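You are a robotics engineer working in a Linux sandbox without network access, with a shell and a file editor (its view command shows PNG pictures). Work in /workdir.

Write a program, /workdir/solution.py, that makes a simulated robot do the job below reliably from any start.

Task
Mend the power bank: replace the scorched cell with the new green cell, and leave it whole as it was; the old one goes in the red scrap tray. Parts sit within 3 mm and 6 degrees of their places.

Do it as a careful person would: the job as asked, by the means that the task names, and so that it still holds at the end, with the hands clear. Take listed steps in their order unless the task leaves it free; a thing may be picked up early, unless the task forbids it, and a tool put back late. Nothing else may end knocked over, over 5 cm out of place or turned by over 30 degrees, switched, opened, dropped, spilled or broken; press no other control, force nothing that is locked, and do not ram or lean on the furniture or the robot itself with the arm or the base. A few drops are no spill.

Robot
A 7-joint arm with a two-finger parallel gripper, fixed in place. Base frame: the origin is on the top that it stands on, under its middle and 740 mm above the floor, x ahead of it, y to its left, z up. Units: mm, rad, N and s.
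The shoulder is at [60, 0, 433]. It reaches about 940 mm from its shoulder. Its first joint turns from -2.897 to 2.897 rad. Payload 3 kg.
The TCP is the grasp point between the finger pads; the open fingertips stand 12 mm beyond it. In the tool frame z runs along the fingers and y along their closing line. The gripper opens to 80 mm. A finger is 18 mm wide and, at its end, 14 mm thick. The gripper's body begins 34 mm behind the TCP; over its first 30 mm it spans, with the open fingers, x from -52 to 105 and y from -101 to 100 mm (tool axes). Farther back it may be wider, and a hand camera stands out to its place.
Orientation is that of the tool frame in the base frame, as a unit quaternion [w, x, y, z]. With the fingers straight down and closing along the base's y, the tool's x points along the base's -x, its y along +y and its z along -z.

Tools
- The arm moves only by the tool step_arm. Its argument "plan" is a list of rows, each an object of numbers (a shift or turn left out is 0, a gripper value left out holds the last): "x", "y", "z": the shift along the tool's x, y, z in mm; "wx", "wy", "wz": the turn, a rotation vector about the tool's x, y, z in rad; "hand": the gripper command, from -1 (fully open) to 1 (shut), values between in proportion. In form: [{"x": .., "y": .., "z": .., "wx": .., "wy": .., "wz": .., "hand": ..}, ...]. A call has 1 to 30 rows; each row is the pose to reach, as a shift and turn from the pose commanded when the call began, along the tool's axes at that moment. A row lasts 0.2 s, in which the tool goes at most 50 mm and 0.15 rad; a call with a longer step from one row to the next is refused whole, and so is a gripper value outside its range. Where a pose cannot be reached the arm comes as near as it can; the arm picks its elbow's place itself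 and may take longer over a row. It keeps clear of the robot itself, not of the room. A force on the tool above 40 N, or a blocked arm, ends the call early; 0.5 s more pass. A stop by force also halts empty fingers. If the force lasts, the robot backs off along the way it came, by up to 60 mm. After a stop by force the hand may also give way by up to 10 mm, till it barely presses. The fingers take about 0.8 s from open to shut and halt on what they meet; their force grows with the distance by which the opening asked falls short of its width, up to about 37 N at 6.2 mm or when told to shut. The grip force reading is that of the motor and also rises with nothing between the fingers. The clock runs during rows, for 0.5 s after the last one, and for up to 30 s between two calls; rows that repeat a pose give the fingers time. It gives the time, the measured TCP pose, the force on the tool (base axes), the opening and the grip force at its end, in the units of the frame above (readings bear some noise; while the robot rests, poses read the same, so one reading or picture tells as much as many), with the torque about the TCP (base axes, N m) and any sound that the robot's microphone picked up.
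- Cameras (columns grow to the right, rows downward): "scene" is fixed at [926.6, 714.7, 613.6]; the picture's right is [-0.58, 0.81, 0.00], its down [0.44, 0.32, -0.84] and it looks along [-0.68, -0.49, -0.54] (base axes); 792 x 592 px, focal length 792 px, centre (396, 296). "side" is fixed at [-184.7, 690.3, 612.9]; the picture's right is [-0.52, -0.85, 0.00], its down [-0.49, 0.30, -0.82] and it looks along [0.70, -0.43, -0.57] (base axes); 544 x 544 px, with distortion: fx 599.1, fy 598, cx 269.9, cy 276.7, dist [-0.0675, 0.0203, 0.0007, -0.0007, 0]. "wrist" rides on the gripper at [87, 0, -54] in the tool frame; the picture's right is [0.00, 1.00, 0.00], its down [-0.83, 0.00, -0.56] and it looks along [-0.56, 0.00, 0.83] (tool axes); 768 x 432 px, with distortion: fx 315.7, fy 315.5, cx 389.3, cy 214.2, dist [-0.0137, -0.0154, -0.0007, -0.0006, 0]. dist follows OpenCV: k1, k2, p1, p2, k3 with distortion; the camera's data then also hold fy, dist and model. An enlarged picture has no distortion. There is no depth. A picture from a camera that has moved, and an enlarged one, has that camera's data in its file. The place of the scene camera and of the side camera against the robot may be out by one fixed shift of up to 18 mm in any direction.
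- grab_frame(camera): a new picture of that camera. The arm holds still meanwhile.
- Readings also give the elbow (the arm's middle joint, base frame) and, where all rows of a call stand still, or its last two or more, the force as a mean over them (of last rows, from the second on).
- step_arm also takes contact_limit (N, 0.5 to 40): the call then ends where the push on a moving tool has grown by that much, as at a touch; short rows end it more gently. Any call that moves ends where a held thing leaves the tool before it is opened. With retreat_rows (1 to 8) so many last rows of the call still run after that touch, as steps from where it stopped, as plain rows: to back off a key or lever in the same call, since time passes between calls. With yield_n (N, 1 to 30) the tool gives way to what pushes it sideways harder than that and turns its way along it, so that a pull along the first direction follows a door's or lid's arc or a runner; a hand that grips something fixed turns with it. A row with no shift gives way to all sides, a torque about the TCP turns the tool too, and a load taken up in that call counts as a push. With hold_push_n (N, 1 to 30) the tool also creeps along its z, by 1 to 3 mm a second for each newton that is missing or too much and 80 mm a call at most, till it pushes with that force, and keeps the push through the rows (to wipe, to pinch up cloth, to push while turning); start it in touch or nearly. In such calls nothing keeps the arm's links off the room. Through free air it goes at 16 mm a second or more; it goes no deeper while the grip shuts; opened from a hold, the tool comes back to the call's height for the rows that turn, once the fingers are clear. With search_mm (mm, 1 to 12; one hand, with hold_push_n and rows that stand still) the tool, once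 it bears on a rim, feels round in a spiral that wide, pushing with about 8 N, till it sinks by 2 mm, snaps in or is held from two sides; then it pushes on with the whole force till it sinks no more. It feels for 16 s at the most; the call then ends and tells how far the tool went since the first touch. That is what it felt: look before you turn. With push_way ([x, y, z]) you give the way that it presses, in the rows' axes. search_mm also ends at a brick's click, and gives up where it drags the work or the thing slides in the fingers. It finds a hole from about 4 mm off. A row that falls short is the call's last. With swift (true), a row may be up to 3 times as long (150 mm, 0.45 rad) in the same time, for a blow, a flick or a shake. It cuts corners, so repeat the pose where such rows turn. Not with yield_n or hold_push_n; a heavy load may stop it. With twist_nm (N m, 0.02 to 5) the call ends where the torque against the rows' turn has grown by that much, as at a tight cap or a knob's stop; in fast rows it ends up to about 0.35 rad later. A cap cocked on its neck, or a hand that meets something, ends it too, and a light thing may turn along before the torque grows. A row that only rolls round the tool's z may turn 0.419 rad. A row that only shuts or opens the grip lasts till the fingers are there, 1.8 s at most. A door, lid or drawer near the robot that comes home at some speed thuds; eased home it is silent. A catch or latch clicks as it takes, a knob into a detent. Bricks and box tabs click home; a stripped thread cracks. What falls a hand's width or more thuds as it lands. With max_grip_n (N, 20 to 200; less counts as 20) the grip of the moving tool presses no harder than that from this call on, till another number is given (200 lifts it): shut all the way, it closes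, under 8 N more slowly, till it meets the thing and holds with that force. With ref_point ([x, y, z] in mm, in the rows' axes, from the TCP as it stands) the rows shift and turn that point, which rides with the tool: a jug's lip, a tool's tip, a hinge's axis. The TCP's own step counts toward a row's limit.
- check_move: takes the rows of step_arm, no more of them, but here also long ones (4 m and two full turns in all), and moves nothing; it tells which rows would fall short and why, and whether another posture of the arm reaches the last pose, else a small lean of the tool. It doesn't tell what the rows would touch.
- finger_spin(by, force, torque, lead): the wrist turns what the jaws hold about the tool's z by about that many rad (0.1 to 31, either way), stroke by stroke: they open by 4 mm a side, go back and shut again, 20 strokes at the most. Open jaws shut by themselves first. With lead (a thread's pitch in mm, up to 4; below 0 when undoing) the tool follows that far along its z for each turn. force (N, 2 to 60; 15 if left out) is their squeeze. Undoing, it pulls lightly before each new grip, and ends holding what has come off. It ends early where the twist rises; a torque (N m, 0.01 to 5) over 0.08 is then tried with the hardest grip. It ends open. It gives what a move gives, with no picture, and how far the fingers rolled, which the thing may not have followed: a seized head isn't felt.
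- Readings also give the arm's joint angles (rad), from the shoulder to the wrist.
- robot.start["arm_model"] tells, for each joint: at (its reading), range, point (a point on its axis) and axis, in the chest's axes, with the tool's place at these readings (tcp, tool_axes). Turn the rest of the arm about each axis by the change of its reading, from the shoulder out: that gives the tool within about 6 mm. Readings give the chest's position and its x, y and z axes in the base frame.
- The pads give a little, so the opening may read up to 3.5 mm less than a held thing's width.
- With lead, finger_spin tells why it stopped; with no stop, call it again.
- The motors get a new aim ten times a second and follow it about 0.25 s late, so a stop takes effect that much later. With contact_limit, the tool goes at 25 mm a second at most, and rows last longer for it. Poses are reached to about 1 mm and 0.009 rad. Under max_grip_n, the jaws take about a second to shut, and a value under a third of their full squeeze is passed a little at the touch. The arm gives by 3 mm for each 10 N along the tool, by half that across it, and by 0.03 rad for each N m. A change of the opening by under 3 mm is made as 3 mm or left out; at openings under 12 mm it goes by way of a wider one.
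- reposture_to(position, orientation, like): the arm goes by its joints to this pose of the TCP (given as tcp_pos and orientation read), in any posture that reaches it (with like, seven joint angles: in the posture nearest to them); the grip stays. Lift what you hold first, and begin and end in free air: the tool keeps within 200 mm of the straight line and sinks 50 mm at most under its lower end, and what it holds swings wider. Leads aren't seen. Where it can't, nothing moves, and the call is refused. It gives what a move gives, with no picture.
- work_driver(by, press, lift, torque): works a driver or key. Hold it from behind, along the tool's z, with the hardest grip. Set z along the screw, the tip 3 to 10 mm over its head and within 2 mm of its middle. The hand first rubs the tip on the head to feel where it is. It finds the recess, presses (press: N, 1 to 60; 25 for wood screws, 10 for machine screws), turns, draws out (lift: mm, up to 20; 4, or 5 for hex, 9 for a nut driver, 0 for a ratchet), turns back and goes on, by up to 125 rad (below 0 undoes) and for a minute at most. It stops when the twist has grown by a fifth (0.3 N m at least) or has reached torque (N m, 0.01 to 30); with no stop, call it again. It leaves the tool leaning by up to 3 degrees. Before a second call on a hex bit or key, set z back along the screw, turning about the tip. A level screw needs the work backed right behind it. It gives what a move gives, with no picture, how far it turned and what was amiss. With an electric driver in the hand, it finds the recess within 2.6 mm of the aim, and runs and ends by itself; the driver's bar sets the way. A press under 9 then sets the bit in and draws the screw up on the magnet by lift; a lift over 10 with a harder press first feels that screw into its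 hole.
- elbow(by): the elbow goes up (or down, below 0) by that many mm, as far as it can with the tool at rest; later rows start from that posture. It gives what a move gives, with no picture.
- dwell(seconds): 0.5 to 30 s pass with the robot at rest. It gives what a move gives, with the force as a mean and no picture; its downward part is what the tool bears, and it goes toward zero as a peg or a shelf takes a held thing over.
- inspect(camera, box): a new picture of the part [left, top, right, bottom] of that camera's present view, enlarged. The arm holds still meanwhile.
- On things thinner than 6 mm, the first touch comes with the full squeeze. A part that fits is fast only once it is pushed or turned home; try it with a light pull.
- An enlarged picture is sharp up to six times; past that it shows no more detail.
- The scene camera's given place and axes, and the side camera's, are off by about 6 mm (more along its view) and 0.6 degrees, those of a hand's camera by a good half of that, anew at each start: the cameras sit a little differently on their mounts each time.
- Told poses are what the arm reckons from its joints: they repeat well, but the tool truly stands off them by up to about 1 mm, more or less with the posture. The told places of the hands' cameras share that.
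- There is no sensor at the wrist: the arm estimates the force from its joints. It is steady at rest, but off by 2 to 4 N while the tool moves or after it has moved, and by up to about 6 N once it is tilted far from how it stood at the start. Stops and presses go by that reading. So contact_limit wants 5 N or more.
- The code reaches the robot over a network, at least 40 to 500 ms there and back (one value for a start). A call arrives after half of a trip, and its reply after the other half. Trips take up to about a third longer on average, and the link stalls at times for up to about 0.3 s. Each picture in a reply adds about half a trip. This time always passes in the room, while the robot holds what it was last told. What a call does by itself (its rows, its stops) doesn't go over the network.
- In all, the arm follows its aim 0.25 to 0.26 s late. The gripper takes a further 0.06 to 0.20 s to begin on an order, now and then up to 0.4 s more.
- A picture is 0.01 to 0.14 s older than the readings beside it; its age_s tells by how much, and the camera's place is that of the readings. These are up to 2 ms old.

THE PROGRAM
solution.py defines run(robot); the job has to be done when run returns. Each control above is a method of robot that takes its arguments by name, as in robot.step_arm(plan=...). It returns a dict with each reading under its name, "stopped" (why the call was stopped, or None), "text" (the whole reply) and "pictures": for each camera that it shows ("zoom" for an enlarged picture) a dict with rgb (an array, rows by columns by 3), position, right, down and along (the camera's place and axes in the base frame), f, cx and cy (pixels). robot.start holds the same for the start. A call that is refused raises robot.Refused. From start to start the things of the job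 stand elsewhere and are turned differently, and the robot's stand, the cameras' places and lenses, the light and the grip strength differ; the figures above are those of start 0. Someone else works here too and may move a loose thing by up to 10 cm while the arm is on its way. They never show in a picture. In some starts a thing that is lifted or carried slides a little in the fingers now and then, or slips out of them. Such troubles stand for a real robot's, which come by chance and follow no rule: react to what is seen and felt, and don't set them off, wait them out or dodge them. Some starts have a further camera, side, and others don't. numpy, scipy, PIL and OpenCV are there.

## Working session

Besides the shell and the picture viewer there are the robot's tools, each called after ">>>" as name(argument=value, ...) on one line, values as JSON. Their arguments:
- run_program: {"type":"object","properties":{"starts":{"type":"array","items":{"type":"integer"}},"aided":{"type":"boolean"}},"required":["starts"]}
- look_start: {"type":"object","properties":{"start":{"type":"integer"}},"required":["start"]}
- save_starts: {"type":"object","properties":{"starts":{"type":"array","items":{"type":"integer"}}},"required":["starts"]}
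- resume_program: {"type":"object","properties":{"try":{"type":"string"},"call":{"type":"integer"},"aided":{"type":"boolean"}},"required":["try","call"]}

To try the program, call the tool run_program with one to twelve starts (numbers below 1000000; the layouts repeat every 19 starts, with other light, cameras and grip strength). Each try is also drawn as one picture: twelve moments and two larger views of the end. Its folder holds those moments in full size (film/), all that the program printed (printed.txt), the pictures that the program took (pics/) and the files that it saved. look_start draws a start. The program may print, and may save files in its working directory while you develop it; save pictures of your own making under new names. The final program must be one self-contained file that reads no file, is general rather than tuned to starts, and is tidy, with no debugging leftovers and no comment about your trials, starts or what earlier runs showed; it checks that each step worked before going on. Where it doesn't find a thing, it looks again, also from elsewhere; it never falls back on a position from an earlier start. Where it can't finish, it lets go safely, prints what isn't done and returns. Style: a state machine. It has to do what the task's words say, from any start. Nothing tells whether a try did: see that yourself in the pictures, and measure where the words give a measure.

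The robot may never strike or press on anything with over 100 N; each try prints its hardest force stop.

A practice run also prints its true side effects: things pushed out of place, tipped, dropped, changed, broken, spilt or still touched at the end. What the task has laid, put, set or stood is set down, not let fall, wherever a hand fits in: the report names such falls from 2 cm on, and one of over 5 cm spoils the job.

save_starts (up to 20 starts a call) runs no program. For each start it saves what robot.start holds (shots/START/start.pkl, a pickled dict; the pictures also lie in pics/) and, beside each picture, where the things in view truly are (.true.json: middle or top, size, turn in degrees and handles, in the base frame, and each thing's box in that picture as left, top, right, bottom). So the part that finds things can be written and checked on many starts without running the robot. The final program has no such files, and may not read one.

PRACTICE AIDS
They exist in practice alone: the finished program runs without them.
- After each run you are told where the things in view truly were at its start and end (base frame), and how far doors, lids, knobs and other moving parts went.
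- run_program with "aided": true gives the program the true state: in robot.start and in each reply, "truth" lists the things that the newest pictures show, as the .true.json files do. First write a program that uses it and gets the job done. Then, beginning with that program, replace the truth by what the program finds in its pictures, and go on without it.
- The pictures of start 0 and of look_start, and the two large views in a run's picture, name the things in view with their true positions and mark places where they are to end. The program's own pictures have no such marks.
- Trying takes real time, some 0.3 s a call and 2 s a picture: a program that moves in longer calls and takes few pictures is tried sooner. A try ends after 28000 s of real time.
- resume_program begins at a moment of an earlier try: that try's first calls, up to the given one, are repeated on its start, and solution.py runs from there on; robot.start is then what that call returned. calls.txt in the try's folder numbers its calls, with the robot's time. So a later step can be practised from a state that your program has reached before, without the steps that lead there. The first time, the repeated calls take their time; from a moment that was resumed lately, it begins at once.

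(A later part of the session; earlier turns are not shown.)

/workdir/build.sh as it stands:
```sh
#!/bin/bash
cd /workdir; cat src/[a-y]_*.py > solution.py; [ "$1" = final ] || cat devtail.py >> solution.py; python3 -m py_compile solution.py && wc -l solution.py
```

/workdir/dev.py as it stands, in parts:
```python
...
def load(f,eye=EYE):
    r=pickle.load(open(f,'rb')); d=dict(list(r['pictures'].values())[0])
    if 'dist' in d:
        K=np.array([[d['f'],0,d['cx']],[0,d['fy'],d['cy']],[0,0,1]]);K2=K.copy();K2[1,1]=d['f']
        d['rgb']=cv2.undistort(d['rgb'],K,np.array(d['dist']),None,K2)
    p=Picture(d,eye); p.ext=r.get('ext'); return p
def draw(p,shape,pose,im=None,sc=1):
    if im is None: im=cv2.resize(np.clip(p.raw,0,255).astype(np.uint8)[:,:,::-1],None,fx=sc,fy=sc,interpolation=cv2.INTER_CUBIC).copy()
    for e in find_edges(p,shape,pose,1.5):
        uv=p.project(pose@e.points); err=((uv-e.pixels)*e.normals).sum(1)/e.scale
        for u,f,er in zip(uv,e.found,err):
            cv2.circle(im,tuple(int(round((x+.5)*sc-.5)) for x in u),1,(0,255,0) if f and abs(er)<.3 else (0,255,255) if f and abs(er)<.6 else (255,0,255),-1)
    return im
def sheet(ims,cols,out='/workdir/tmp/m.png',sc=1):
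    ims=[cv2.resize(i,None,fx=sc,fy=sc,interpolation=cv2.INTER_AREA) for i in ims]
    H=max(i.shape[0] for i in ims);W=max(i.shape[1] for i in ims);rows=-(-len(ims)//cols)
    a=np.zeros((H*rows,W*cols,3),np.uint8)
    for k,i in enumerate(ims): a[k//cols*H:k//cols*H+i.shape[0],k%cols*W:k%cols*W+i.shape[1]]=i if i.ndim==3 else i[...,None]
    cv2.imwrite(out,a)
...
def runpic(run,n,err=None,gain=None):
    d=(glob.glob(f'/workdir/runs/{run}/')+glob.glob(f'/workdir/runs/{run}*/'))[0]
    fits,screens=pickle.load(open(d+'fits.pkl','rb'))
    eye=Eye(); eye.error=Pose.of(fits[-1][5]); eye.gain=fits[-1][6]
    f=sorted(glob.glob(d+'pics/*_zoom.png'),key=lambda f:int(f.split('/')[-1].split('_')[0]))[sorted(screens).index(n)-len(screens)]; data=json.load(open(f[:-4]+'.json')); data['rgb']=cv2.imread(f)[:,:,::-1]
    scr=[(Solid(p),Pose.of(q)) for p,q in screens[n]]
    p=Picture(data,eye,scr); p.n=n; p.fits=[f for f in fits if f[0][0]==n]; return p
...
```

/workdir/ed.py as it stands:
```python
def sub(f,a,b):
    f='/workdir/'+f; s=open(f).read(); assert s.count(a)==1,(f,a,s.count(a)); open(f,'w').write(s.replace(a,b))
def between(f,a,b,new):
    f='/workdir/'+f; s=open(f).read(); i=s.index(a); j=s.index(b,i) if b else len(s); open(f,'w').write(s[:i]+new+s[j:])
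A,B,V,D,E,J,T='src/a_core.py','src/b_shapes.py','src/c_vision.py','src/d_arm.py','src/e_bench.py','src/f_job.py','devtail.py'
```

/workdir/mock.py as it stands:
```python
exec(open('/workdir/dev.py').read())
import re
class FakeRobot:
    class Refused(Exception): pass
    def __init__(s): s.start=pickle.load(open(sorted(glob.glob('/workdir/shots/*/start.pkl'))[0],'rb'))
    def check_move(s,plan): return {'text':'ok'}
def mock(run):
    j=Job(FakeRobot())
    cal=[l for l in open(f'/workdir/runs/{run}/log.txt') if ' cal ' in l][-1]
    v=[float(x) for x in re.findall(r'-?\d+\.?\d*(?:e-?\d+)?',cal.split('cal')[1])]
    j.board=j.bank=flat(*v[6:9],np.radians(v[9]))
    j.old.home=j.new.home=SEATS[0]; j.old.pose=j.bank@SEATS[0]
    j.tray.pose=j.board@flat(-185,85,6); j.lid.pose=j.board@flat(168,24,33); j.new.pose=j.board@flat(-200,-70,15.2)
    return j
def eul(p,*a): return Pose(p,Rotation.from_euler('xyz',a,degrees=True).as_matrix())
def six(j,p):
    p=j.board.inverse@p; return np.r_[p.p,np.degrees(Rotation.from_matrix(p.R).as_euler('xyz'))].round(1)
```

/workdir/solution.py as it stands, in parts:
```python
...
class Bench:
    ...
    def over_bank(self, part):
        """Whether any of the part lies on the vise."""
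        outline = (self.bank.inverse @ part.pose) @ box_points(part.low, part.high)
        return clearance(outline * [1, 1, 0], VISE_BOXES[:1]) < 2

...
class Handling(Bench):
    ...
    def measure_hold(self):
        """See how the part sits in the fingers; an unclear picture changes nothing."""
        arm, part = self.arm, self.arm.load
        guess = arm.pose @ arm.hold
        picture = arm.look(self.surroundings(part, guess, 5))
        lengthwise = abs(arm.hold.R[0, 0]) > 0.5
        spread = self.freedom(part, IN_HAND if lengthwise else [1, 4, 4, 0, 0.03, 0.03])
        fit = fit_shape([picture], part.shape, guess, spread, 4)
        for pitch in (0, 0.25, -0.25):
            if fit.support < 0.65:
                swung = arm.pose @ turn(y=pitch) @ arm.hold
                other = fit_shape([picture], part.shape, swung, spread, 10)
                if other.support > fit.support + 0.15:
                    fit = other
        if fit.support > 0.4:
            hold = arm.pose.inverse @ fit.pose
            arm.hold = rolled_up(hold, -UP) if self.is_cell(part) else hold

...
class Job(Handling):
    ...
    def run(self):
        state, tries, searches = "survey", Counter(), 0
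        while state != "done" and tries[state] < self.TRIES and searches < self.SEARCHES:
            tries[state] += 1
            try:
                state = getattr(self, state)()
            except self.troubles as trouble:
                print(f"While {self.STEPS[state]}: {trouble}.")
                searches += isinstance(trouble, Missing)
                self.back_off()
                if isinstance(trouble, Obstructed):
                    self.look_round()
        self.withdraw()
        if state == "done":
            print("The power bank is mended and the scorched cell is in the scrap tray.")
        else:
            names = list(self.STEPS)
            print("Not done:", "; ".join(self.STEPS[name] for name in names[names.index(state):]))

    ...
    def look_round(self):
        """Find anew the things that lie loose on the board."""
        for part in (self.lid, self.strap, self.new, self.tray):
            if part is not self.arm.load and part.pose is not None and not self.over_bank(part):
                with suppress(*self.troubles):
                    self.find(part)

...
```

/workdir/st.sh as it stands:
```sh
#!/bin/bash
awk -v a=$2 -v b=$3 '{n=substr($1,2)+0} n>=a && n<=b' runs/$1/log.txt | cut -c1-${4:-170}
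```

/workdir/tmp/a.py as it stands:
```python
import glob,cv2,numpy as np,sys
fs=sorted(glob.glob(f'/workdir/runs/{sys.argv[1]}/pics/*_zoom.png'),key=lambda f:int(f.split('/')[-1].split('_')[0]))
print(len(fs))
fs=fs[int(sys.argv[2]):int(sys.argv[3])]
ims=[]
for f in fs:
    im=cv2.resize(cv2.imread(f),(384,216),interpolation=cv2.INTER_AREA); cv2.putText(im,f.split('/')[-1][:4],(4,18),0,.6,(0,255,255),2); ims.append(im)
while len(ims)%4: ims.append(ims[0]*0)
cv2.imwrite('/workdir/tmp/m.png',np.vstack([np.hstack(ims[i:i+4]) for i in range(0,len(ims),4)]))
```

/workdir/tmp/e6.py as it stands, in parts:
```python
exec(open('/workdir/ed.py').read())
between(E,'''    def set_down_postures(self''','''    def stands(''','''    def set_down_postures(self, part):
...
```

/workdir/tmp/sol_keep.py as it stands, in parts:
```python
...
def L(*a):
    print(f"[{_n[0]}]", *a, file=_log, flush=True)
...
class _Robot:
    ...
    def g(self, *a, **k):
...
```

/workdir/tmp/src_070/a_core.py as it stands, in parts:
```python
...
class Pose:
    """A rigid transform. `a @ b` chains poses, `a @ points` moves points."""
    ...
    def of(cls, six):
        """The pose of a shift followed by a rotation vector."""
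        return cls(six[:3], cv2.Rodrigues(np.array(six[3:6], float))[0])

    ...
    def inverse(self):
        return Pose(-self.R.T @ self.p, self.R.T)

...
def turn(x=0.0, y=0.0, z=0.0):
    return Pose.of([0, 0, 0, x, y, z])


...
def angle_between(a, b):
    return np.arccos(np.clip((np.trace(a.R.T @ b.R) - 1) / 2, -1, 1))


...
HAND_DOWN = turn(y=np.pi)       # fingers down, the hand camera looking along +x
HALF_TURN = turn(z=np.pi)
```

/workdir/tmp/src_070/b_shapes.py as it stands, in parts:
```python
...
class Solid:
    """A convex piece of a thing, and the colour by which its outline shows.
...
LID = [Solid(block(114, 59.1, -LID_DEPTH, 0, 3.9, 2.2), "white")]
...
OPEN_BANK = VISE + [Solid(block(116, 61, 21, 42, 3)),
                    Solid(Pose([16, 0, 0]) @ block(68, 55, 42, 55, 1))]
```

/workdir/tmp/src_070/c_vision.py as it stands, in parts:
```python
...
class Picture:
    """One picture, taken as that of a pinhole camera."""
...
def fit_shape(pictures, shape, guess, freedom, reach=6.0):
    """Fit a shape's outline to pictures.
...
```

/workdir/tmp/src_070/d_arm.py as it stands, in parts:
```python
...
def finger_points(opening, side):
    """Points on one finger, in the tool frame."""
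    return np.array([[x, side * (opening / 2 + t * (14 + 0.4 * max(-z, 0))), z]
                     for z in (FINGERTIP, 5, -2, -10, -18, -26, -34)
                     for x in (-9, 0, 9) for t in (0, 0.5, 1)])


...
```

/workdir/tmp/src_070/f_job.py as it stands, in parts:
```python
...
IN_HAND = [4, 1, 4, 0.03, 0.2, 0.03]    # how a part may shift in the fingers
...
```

View /workdir/tmp/m.png

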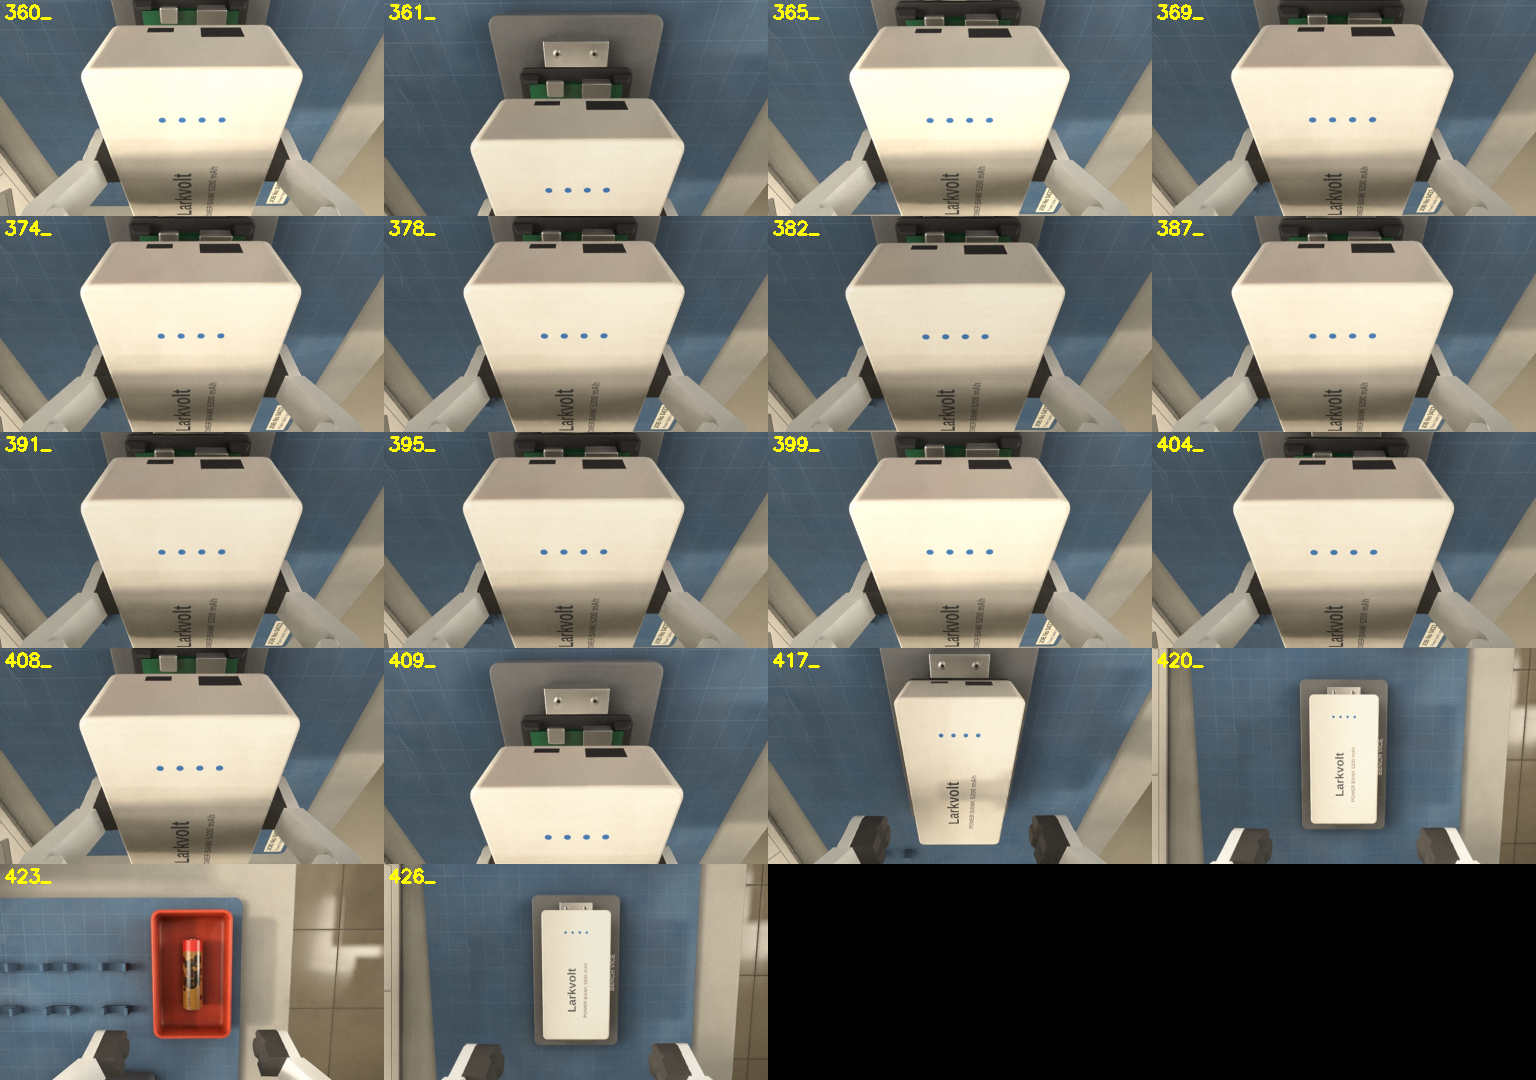

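```bash
cd /workdir && ./build.sh
```

```text
1873 solution.py
```

>>> run_program(starts=[7023,7016], aided=true)

```text
start 7023: the program ran to its end; ended at 359 s after 372 calls; force stops 0; side effects: none; picture: runs/072_start7023/film.png
truly, at the start (base frame, mm): green cell middle [187.0, 266.0, 15.0], turned -28.0 degrees; power bank lid middle [425.0, 280.0, 49.0], turned -180.0 degrees; red scrap tray top [240.0, 365.0, 10.0], turned -180.0 degrees; scrap tray middle [240.0, 365.0, 19.0], turned -180.0 degrees; clamped power bank middle [425.0, 280.0, 29.0], turned -180.0 degrees; blue job board middle [425.0, 265.0, 9.0], turned -180.0 degrees
truly, at the end (base frame, mm): green cell middle [441.0, 296.0, 45.0], turned -180.0 degrees; power bank lid middle [425.0, 280.0, 49.0], turned -180.0 degrees; scorched cell middle [239.0, 363.0, 19.0], turned 180.0 degrees; red scrap tray top [240.0, 365.0, 10.0], turned 180.0 degrees; clamped power bank middle [425.0, 280.0, 29.0], turned -180.0 degrees; blue job board middle [425.0, 265.0, 9.0], turned 180.0 degrees; scrap tray middle [240.0, 365.0, 19.0], turned 180.0 degrees; power bank leaflet middle [505.0, -23.0, 133.0], turned 175.0 degrees
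While putting in the new cell: the new cell has to be gripped anew.
While putting in the new cell: the new cell has left the fingers.
While putting the lid back: the lid is not where it was expected.
The power bank is mended and the scorched cell is in the scrap tray.

start 7016: the program ran to its end; ended at 255 s after 232 calls; force stops 0; side effects: none; picture: runs/072_start7016/film.png
truly, at the start (base frame, mm): green cell middle [241.0, 280.0, 15.0], turned 134.0 degrees; power bank lid middle [475.0, 280.0, 49.0], turned -180.0 degrees; red scrap tray top [290.0, 365.0, 10.0], turned -180.0 degrees; scrap tray middle [290.0, 365.0, 19.0], turned -180.0 degrees; clamped power bank middle [475.0, 280.0, 29.0], turned -180.0 degrees; blue job board middle [475.0, 265.0, 9.0], turned -180.0 degrees
truly, at the end (base frame, mm): green cell middle [491.0, 295.0, 45.0], turned 180.0 degrees; power bank lid middle [475.0, 280.0, 49.0], turned 180.0 degrees; scorched cell middle [290.0, 365.0, 19.0], turned 180.0 degrees; red scrap tray top [290.0, 365.0, 10.0], turned -180.0 degrees; clamped power bank middle [475.0, 280.0, 29.0], turned 180.0 degrees; blue job board middle [475.0, 265.0, 9.0], turned 180.0 degrees; scrap tray middle [290.0, 365.0, 19.0], turned -180.0 degrees; power bank leaflet middle [585.0, -38.0, 133.0], turned 172.0 degrees
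While putting the lid back: the lid has left the fingers.
The power bank is mended and the scorched cell is in the scrap tray.
```

```bash
cd /workdir && grep " cal \| home " runs/072_start7023/log.txt | cut -c1-150; ./st.sh 072_start7023 340 372 120 | grep "contact_limit\|hold" | cut -c1-130; sed -n 322,375p runs/071_start7023/calls.txt | awk '{printf "%s:%s ", $1, $2}'; cat > tmp/b.py <<'E'
exec(open('/workdir/mock.py').read())
j=mock('072_start7023'); ref=runpic('072_start7023',5); eye=ref.eye
def pic(n):
    f=f'/workdir/runs/071_start7023/pics/{n:03d}_zoom.png'; d=json.load(open(f[:-4]+'.json')); d['rgb']=cv2.imread(f)[:,:,::-1]
    p=Picture(d,eye); tool=p.told@j.arm.mount.inverse
    p.screens=[(Solid(finger_points(59.6,s)),tool) for s in (1,-1)]; return p,tool
j.arm.mount=None
st=json.load(open('/workdir/runs/071_start7023/pics/000_wrist.json')); st['rgb']=np.zeros((4,4,3),np.uint8)
cam=Picture(st,eye).told; j.arm.mount=Pose([87,0,-54],(HAND_DOWN.inverse@cam).R)
for n in (360,361,365,369,374,378,382,387,391,395,399,404,408,409):
    p,tool=pic(n); g=tool@Pose([0,0,-10])@HAND_DOWN
    if (j.board.inverse@g).R[0,0]<0: g=g@HALF_TURN
    f=fit_shape([p],LID,g,IN_HAND,4); s=''
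    if n in(361,409):
        p.screens+=[(LID[0],f.pose)]; b=fit_shape([p],OPEN_BANK,j.bank,[1,1,0,0,0,0],4); s=(six(j,b.pose)[:2],round(b.support,2))
    print(n,six(j,f.pose),round(f.support,2),s)
E
python3 tmp/b.py
```

```text
[26]   cal [-0.24 -1.84 -1.21 -0.79  2.46  3.52] [424.79 279.48   0.12] -0.00033971998815751387 [0.79 0.85 0.98]
[46]   home [ 0.22 -0.26 62.95 -0.   -0.   -0.  ]
[74]   home [30.43  0.03 60.42  0.    0.01  0.  ]
[345]    step 9 {'contact_limit': 7} t 326.4 [614.1, 356.0, 23.5] F [-0.5, 0.6, 0.7] T [0.0, 0.02, 0.11] w 74.2  Q [0.94
[350]  measure_hold
[351]   hold [ 0.18 -0.92 -9.99] [ 0.27  0.04 -0.09]
[353]  measure_hold
[354]   hold [ -0.14  -0.66 -10.04] [0.39 0.03 0.07]
[357]    step 18 {'contact_limit': 7} t 343.3 [425.3, 280.3, 54.3] F [-1.7, 0.5, 2.4] T [-0.19, -0.19, 0.11] w 58.6 ["st
[358]    step 15 {'contact_limit': 24} t 346.1 [424.9, 280.5, 52.8] F [-1.4, 1.0, 1.7] T [-0.08, -0.15, 0.14] w 58.6 ['h
322:296.6 323:296.8 324:297.2 325:298.4 326:301.4 327:302.7 328:302.9 329:304.2 330:307.4 331:308.4 332:308.8 333:310.0 334:312.8 335:313.9 336:314.1 337:315.4 338:318.4 339:319.5 340:319.7 341:321.0 342:323.8 343:324.9 344:325.1 345:326.3 346:329.2 347:330.3 348:330.5 349:331.8 350:334.9 351:336.0 352:336.3 353:337.5 354:340.3 355:341.4 356:341.9 357:343.1 358:346.0 359:347.1 360:347.2 361:348.6 362:351.4 363:352.5 364:352.7 365:354.0 366:354.2 367:355.3 368:355.5 369:355.9 370:357.1 371:361.3 372:364.4 373:365.3 374:366.4 375:367.7 360 [ 0.4  0.6 96.8 -0.3 -0.1 -0.3] 0.96 
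361 [ 0.5  0.6 96.7 -0.3 -0.  -0.3] 1.0 (array([0.2, 0.2]), 0.78)
365 [ 0.7  0.6 85.7 -0.3 -0.2 -0.3] 0.99 
369 [ 0.5  0.3 86.7  0.4  0.   0.3] 1.0 
374 [ 0.5 -0.6 85.8  0.1  0.3  0.2] 0.99 
378 [ 0.7 -0.3 86.3 -0.2  0.2 -0.2] 0.99 
382 [ 0.7 -1.2 86.2 -0.2 -0.3 -0.1] 1.0 
387 [-0.4  0.3 86.5 -0.3  0.  -0.2] 1.0 
391 [-0.2  1.8 85.9  0.2  0.   0.2] 1.0 
395 [ 0.3 -2.1 85.3  0.2  0.  -0.3] 1.0 
399 [ 1.8 -0.2 85.9  0.2  0.  -0.2] 1.0 
404 [-1.3 -0.6 85.5 -0.4  0.   0.2] 0.99 
408 [ 0.9 -0.7 96.6  0.2  0.1 -0.3] 0.96 
409 [ 0.9 -0.7 96.6  0.2  0.1 -0.2] 1.0 (array([0.1, 0.2]), 0.92)
```

```bash
cd /workdir && python3 tmp/a.py 071_start7016 9 25
```

```text
93
```

View /workdir/tmp/m.png

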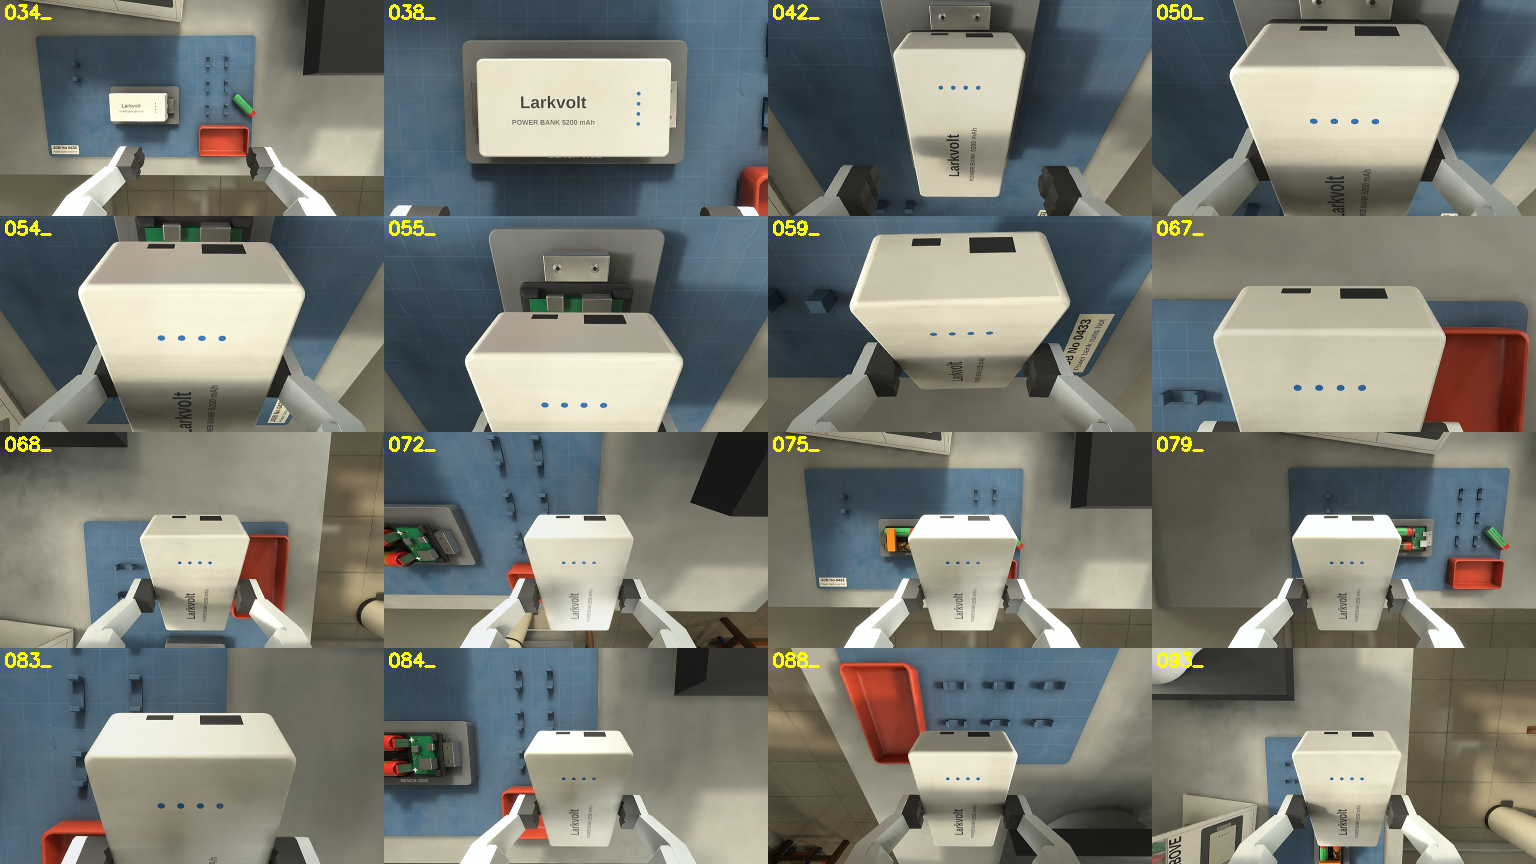

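```bash
cd /workdir && cat > tmp/b.py <<'E'
exec(open('/workdir/mock.py').read())
j=mock('072_start7016'); ref=runpic('072_start7016',5); eye=ref.eye
R='071_start7016'
st=json.load(open(f'/workdir/runs/{R}/pics/000_wrist.json')); st['rgb']=np.zeros((4,4,3),np.uint8)
mount=Pose([87,0,-54],(HAND_DOWN.inverse@Picture(st,eye).told).R)
def pic(n):
    f=f'/workdir/runs/{R}/pics/{n:03d}_zoom.png'; d=json.load(open(f[:-4]+'.json')); d['rgb']=cv2.imread(f)[:,:,::-1]
    p=Picture(d,eye); tool=p.told@mount.inverse
    p.screens=[(Solid(finger_points(59.6,s)),tool) for s in (1,-1)]; return p,tool
def show(h): return h.p.round(1),np.degrees(Rotation.from_matrix((h@HAND_DOWN).R).as_euler('xyz')).round(1)
hold=Pose([0,0,-10])@HAND_DOWN; ims=[]
for n in (54,59,67,68):
    p,tool=pic(n)
    for pitch,reach in [(0,4),(0,10),(.25,10),(-.25,10),(.5,10),(-.5,10)]:
        f=fit_shape([p],LID,tool@turn(y=pitch)@hold,IN_HAND,reach); print(n,pitch,reach,show(tool.inverse@f.pose),round(f.support,2))
        if n==59: ims.append(draw(p,LID,f.pose))
        elif f.support>.9: break
    if n==54: hold=tool.inverse@f.pose
p,tool=pic(59)
for dz in (0,10):
  for pitch in (.25,-.25):
    f=fit_shape([p],LID,tool@Pose([0,0,dz])@turn(y=pitch)@hold,[8,1,8,.1,.3,.1],10); print(dz,pitch,show(tool.inverse@f.pose),round(f.support,2))
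sheet(ims,3,sc=.5)
E
python3 tmp/b.py; sed -n 46,60p runs/071_start7016/calls.txt | awk '{printf "%s:%s:%s ", $1, $2,substr($4,1,4)}'
```

```text
54 0 4 (array([ -0.8,  -0.1, -11.6]), array([0. , 0. , 0.3])) 0.97
59 0 4 (array([-0.4,  0. , -5.1]), array([ 0.2,  6.4, -1.1])) 0.29
59 0 10 (array([-1.1,  0.1, -2.8]), array([ 0.5,  9.3, -0.9])) 0.32
59 0.25 10 (array([-4.9, -0.1, -6.7]), array([ 0.5, 15. , -0.2])) 0.17
59 -0.25 10 (array([-0.1, -0.1, -6. ]), array([ 0.2,  2.8, -1.1])) 0.29
59 0.5 10 (array([-7.6, -0.4, -8.4]), array([ 0. , 20.4,  0.1])) 0.08
59 -0.5 10 (array([  8.9,   0.3, -12. ]), array([  0.2, -22. ,  -1.2])) 0.44
67 0 4 (array([ -0.8,   0.2, -11.9]), array([0. , 1.8, 0.1])) 0.25
67 0 10 (array([-7.8, -0.1,  3.7]), array([ 0.1, -0.3,  0. ])) 1.0
68 0 4 (array([-2.4, -0.1, -6.8]), array([0.1, 9. , 0.2])) 0.3
68 0 10 (array([-7.9, -0.3,  4.1]), array([0.1, 0.1, 0.2])) 0.95
0 0.25 (array([-4.2,  0.1,  2.6]), array([ 1.3, 21.6, -0.1])) 0.36
0 -0.25 (array([-1.5,  0.1, -1. ]), array([ 0. , 11.1, -1.2])) 0.38
10 0.25 (array([-2.3, -0.1,  5. ]), array([ 1.5, 18.4, -0. ])) 0.92
10 -0.25 (array([-0.2,  0.2, -4.7]), array([ 0.6, -3. , -1. ])) 0.29
46:49.3:insp 47:49.5:insp 48:50.9:chec 49:53.5:step 50:53.6:insp 51:54.9:step 52:56.0:step 53:57.0:step 54:58.0:step 55:58.2:chec 56:62.4:step 57:62.5:insp 58:62.7:insp 59:62.9:chec 60:67.7:step 
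```

```bash
cd /workdir && cat > tmp/c.py <<'E'
exec(open('/workdir/tmp/b.py').read().split("hold=Pose(")[0])
def measure(p,tool,hold,shape,spread,seeds):
    fit=fit_shape([p],shape,tool@hold,spread,4)
    for slide,pitch in seeds:
        if fit.support<0.65:
            o=fit_shape([p],shape,tool@Pose([0,0,slide])@turn(y=pitch)@hold,spread,10)
            if o.support>fit.support+.15: fit=o
    return fit
OLD=list(product((0,),(0,.25,-.25))); NEW=list(product((0,12),(0,.25,-.25)))
p,tool=pic(59); h=Pose([-.8,-.1,-11.6])@HAND_DOWN
for s in (OLD,NEW):
    f=measure(p,tool,h,LID,IN_HAND,s); print(show(tool.inverse@f.pose),round(f.support,2))
n_all=0
for d in sorted(glob.glob('/workdir/runs/0[4-7]*/log.txt')):
    run=d.split('/')[-2]; L=open(d).read().split('\n'); fits=None
    for i,l in enumerate(L[:-1]):
        if l.endswith('  measure_hold'):
            n_all+=1
            k=i+1; sup=[]
            while k<len(L) and ' hold [' not in L[k]:
                if ' sup ' in L[k]: sup.append(float(L[k].split()[-1]))
                k+=1
            if sup and max(sup)<0.65:
                n=int(l[1:].split(']')[0])+1
                try: p=runpic(run,n)
                except Exception: continue
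                f0=p.fits[0]; shape=[Solid(*s) for s in f0[1]]; tool=p.told@mount.inverse; hold=tool.inverse@Pose.of(f0[3])
                p.screens=p.screens[:2]
                spread=np.array(IN_HAND if abs(hold.R[0,0])>.5 else [1,4,4,0,.03,.03],float)
                if shape[0].colour in('green','brown'): spread[3]=0
                o=[measure(p,tool,hold,shape,spread,s) for s in (OLD,NEW)]
                print(run,n,shape[0].colour,hold.p.round(0),*[(tuple((tool.inverse@f.pose).p.round(0).tolist()),round(float(np.degrees(angle_between(tool@hold,f.pose)))),round(f.support,2)) for f in o])
print(n_all)
E
python3 tmp/c.py | tail -30
```

```text
066_start6011 106 brown [-1.  0.  9.] ((-2.0, 0.0, 9.0), 0, 0.55) ((-2.0, 0.0, 9.0), 0, 0.55)
066_start6016 107 brown [-3.  1.  8.] ((-4.0, 0.0, 9.0), 0, 0.53) ((-4.0, 0.0, 9.0), 0, 0.53)
066_start6017 107 brown [-1.  0.  8.] ((-2.0, -0.0, 9.0), 0, 0.57) ((-2.0, -0.0, 9.0), 0, 0.57)
066_start6019 108 brown [-4.  1.  9.] ((-4.0, 0.0, 8.0), 0, 0.53) ((-4.0, 0.0, 8.0), 0, 0.53)
066_start6020 106 brown [-4.  0.  8.] ((-5.0, -0.0, 9.0), 0, 0.5) ((-5.0, -0.0, 9.0), 0, 0.5)
066_start6021 106 brown [-5.  1.  9.] ((-5.0, 0.0, 9.0), 0, 0.55) ((-5.0, 0.0, 9.0), 0, 0.55)
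066_start6030 106 brown [-3.  0.  8.] ((-3.0, 0.0, 8.0), 0, 0.56) ((-3.0, 0.0, 8.0), 0, 0.56)
066_start6035 106 brown [-4.  1.  8.] ((-6.0, 0.0, 10.0), 1, 0.52) ((-6.0, 0.0, 10.0), 1, 0.52)
066_start6039 106 brown [-5.  1.  8.] ((-6.0, 1.0, 9.0), 1, 0.55) ((-6.0, 1.0, 9.0), 1, 0.55)
068_start1 116 brown [-4.  1.  9.] ((-4.0, 0.0, 8.0), 0, 0.5) ((-4.0, 0.0, 8.0), 0, 0.5)
068_start10 123 brown [-5.  1.  8.] ((-4.0, -0.0, 8.0), 0, 0.52) ((-4.0, -0.0, 8.0), 0, 0.52)
068_start12 106 brown [-5.  0.  8.] ((-5.0, 0.0, 8.0), 0, 0.55) ((-5.0, 0.0, 8.0), 0, 0.55)
068_start16 106 brown [-3.  0.  8.] ((-3.0, 0.0, 8.0), 0, 0.51) ((-3.0, 0.0, 8.0), 0, 0.51)
068_start18 132 brown [-3.  1. 10.] ((-4.0, -0.0, 10.0), 0, 0.54) ((-4.0, -0.0, 10.0), 0, 0.54)
068_start3 129 brown [-5.  1.  8.] ((-7.0, 0.0, 9.0), 1, 0.48) ((-7.0, 0.0, 9.0), 1, 0.48)
068_start5 107 brown [-2.  0.  8.] ((-3.0, 0.0, 9.0), 0, 0.51) ((-3.0, 0.0, 9.0), 0, 0.51)
068_start7 106 brown [-2.  0.  9.] ((-3.0, 0.0, 9.0), 0, 0.55) ((-3.0, 0.0, 9.0), 0, 0.55)
069_start19 107 brown [-3. -0.  8.] ((-5.0, -0.0, 9.0), 1, 0.55) ((-5.0, -0.0, 9.0), 1, 0.55)
069_start21 106 brown [-2.  1.  8.] ((-2.0, 0.0, 9.0), 0, 0.57) ((-2.0, 0.0, 9.0), 0, 0.57)
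069_start23 106 brown [-4.  0.  8.] ((-5.0, 0.0, 9.0), 0, 0.51) ((-5.0, 0.0, 9.0), 0, 0.51)
069_start25 112 brown [-3.  1.  8.] ((-4.0, 0.0, 9.0), 0, 0.53) ((-4.0, 0.0, 9.0), 0, 0.53)
069_start27 116 brown [-4.  0.  8.] ((-4.0, 0.0, 8.0), 0, 0.55) ((-4.0, 0.0, 8.0), 0, 0.55)
069_start29 156 brown [-5.  1.  6.] ((-5.0, 0.0, 6.0), 0, 0.49) ((-5.0, 0.0, 6.0), 0, 0.49)
069_start30 125 brown [-3.  1.  8.] ((-4.0, -0.0, 9.0), 0, 0.48) ((-4.0, -0.0, 9.0), 0, 0.48)
069_start32 106 brown [-4.  0.  9.] ((-5.0, -0.0, 9.0), 0, 0.51) ((-5.0, -0.0, 9.0), 0, 0.51)
069_start34 106 brown [-4.  1.  9.] ((-5.0, 0.0, 10.0), 0, 0.5) ((-5.0, 0.0, 10.0), 0, 0.5)
069_start36 107 brown [-3.  0.  8.] ((-3.0, 0.0, 8.0), 0, 0.57) ((-3.0, 0.0, 8.0), 0, 0.57)
072_start7016 108 brown [-6.  0.  9.] ((-6.0, -0.0, 9.0), 0, 0.56) ((-6.0, -0.0, 9.0), 0, 0.56)
072_start7023 107 brown [-3.  0. 10.] ((-5.0, -0.0, 10.0), 0, 0.52) ((-5.0, -0.0, 10.0), 0, 0.52)
2995
```

```bash
cd /workdir && python3 tmp/c.py > tmp/c.out; head -2 tmp/c.out; grep -v brown tmp/c.out | tail -n +3 | head -20; echo; python3 - <<'E'
import re
for l in open('/workdir/tmp/c.out'):
    if 'brown' in l:
        a=re.findall(r'\(\(.*?\), \d+, [\d.]+\)',l)
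        if a[0]!=a[1]: print(l.strip())
E
```

```text
(array([-0.4,  0. , -5.2]), array([ 0.1,  6.2, -1.2])) 0.28
(array([-2.3, -0.1,  5. ]), array([ 1.4, 18.4, -0. ])) 0.92
041_start2018 221 white [  1.  -0. -11.] ((-0.0, 0.0, -2.0), 0, 0.57) ((-0.0, 0.0, -2.0), 0, 0.57)
042_start21 86 white [ 39.   0. -13.] ((39.0, 0.0, -12.0), 0, 0.61) ((39.0, 0.0, -12.0), 0, 0.61)
043_start33 225 white [15.  0. -6.] ((13.0, -0.0, -8.0), 8, 0.48) ((13.0, -0.0, -8.0), 8, 0.48)
043_start33 229 white [13. -1. -8.] ((12.0, 0.0, -9.0), 3, 0.61) ((12.0, 0.0, -9.0), 3, 0.61)
043_start33 234 white [13. -1. -9.] ((13.0, -0.0, -9.0), 1, 0.51) ((13.0, -0.0, -9.0), 1, 0.51)
043_start33 270 white [ -0.   0. -11.] ((-1.0, -0.0, -12.0), 4, 0.57) ((-1.0, -0.0, -12.0), 4, 0.57)
043_start33 274 white [ -2.  -0. -12.] ((-2.0, -0.0, -14.0), 1, 0.48) ((-2.0, -0.0, -14.0), 1, 0.48)
043_start33 278 white [ -2.  -0. -14.] ((-3.0, -0.0, -13.0), 2, 0.32) ((-3.0, -0.0, -13.0), 2, 0.32)
043_start33 282 white [ -2.  -1. -14.] ((-3.0, -1.0, -14.0), 3, 0.35) ((-3.0, -1.0, -14.0), 3, 0.35)
043_start33 286 white [ -2.  -0. -14.] ((-3.0, -0.0, -14.0), 2, 0.33) ((-3.0, -0.0, -14.0), 2, 0.33)
043_start33 290 white [ -2.  -1. -14.] ((-3.0, -1.0, -14.0), 2, 0.32) ((-3.0, -1.0, -14.0), 2, 0.32)
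043_start33 294 white [ -2.  -0. -14.] ((-3.0, -0.0, -14.0), 2, 0.33) ((-3.0, -0.0, -14.0), 2, 0.33)
043_start33 298 white [ -2.  -0. -14.] ((-3.0, -1.0, -14.0), 3, 0.33) ((-3.0, -1.0, -14.0), 3, 0.33)
043_start33 302 white [ -2.  -0. -14.] ((-2.0, -1.0, -14.0), 2, 0.32) ((-2.0, -1.0, -14.0), 2, 0.32)
043_start33 306 white [ -2.  -0. -14.] ((-4.0, 0.0, -18.0), 4, 0.41) ((-4.0, 0.0, -18.0), 4, 0.41)
043_start33 311 white [ -4.   0. -17.] ((-5.0, 0.0, -16.0), 7, 0.49) ((-5.0, 0.0, -16.0), 7, 0.49)
043_start33 355 white [ -2.  -0. -12.] ((-2.0, -0.0, -15.0), 0, 0.48) ((-2.0, -0.0, -15.0), 0, 0.48)
043_start33 359 white [ -2.  -1. -15.] ((-4.0, -0.0, -15.0), 1, 0.32) ((-4.0, -0.0, -15.0), 1, 0.32)
043_start33 363 white [ -2.  -1. -15.] ((-5.0, -0.0, -12.0), 10, 0.47) ((-5.0, -0.0, -12.0), 10, 0.47)
043_start33 367 white [ -5.  -0. -11.] ((-7.0, -0.0, -13.0), 7, 0.46) ((-7.0, -0.0, -13.0), 7, 0.46)
```

```bash
cd /workdir && cat > tmp/e.py <<'E'
exec(open('/workdir/ed.py').read())
sub(J,"""        for pitch in (0, 0.25, -0.25):
            if fit.support < 0.65:
                swung = arm.pose @ turn(y=pitch) @ arm.hold
""","""        for slide, pitch in product((0, 12), (0, 0.25, -0.25)):
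            if fit.support < 0.65:
                swung = arm.pose @ Pose([0, 0, slide]) @ turn(y=pitch) @ arm.hold
""")
sub(J,"if isinstance(trouble, Obstructed):","if isinstance(trouble, Obstructed) and not self.arm.load:")
sub(J,"if part is not self.arm.load and part.pose is not None and not self.over_bank(part):","if part.pose is not None and not self.over_bank(part):")
E
python3 tmp/e.py; awk 'length > 100' src/*.py; ./build.sh final; diff solution.py tmp/final_070.py; cp solution.py tmp/final_073.py; rm -rf tmp/src_073; cp -r src tmp/src_073
```

```text
1759 solution.py
1272c1272
<         for slide, pitch in product((0, 12), (0, 0.25, -0.25)):
---
>         for pitch in (0, 0.25, -0.25):
1274c1274
<                 swung = arm.pose @ Pose([0, 0, slide]) @ turn(y=pitch) @ arm.hold
---
>                 swung = arm.pose @ turn(y=pitch) @ arm.hold
1454c1454
<                 if isinstance(trouble, Obstructed) and not self.arm.load:
---
>                 if isinstance(trouble, Obstructed):
1477c1477
<             if part.pose is not None and not self.over_bank(part):
---
>             if part is not self.arm.load and part.pose is not None and not self.over_bank(part):
```

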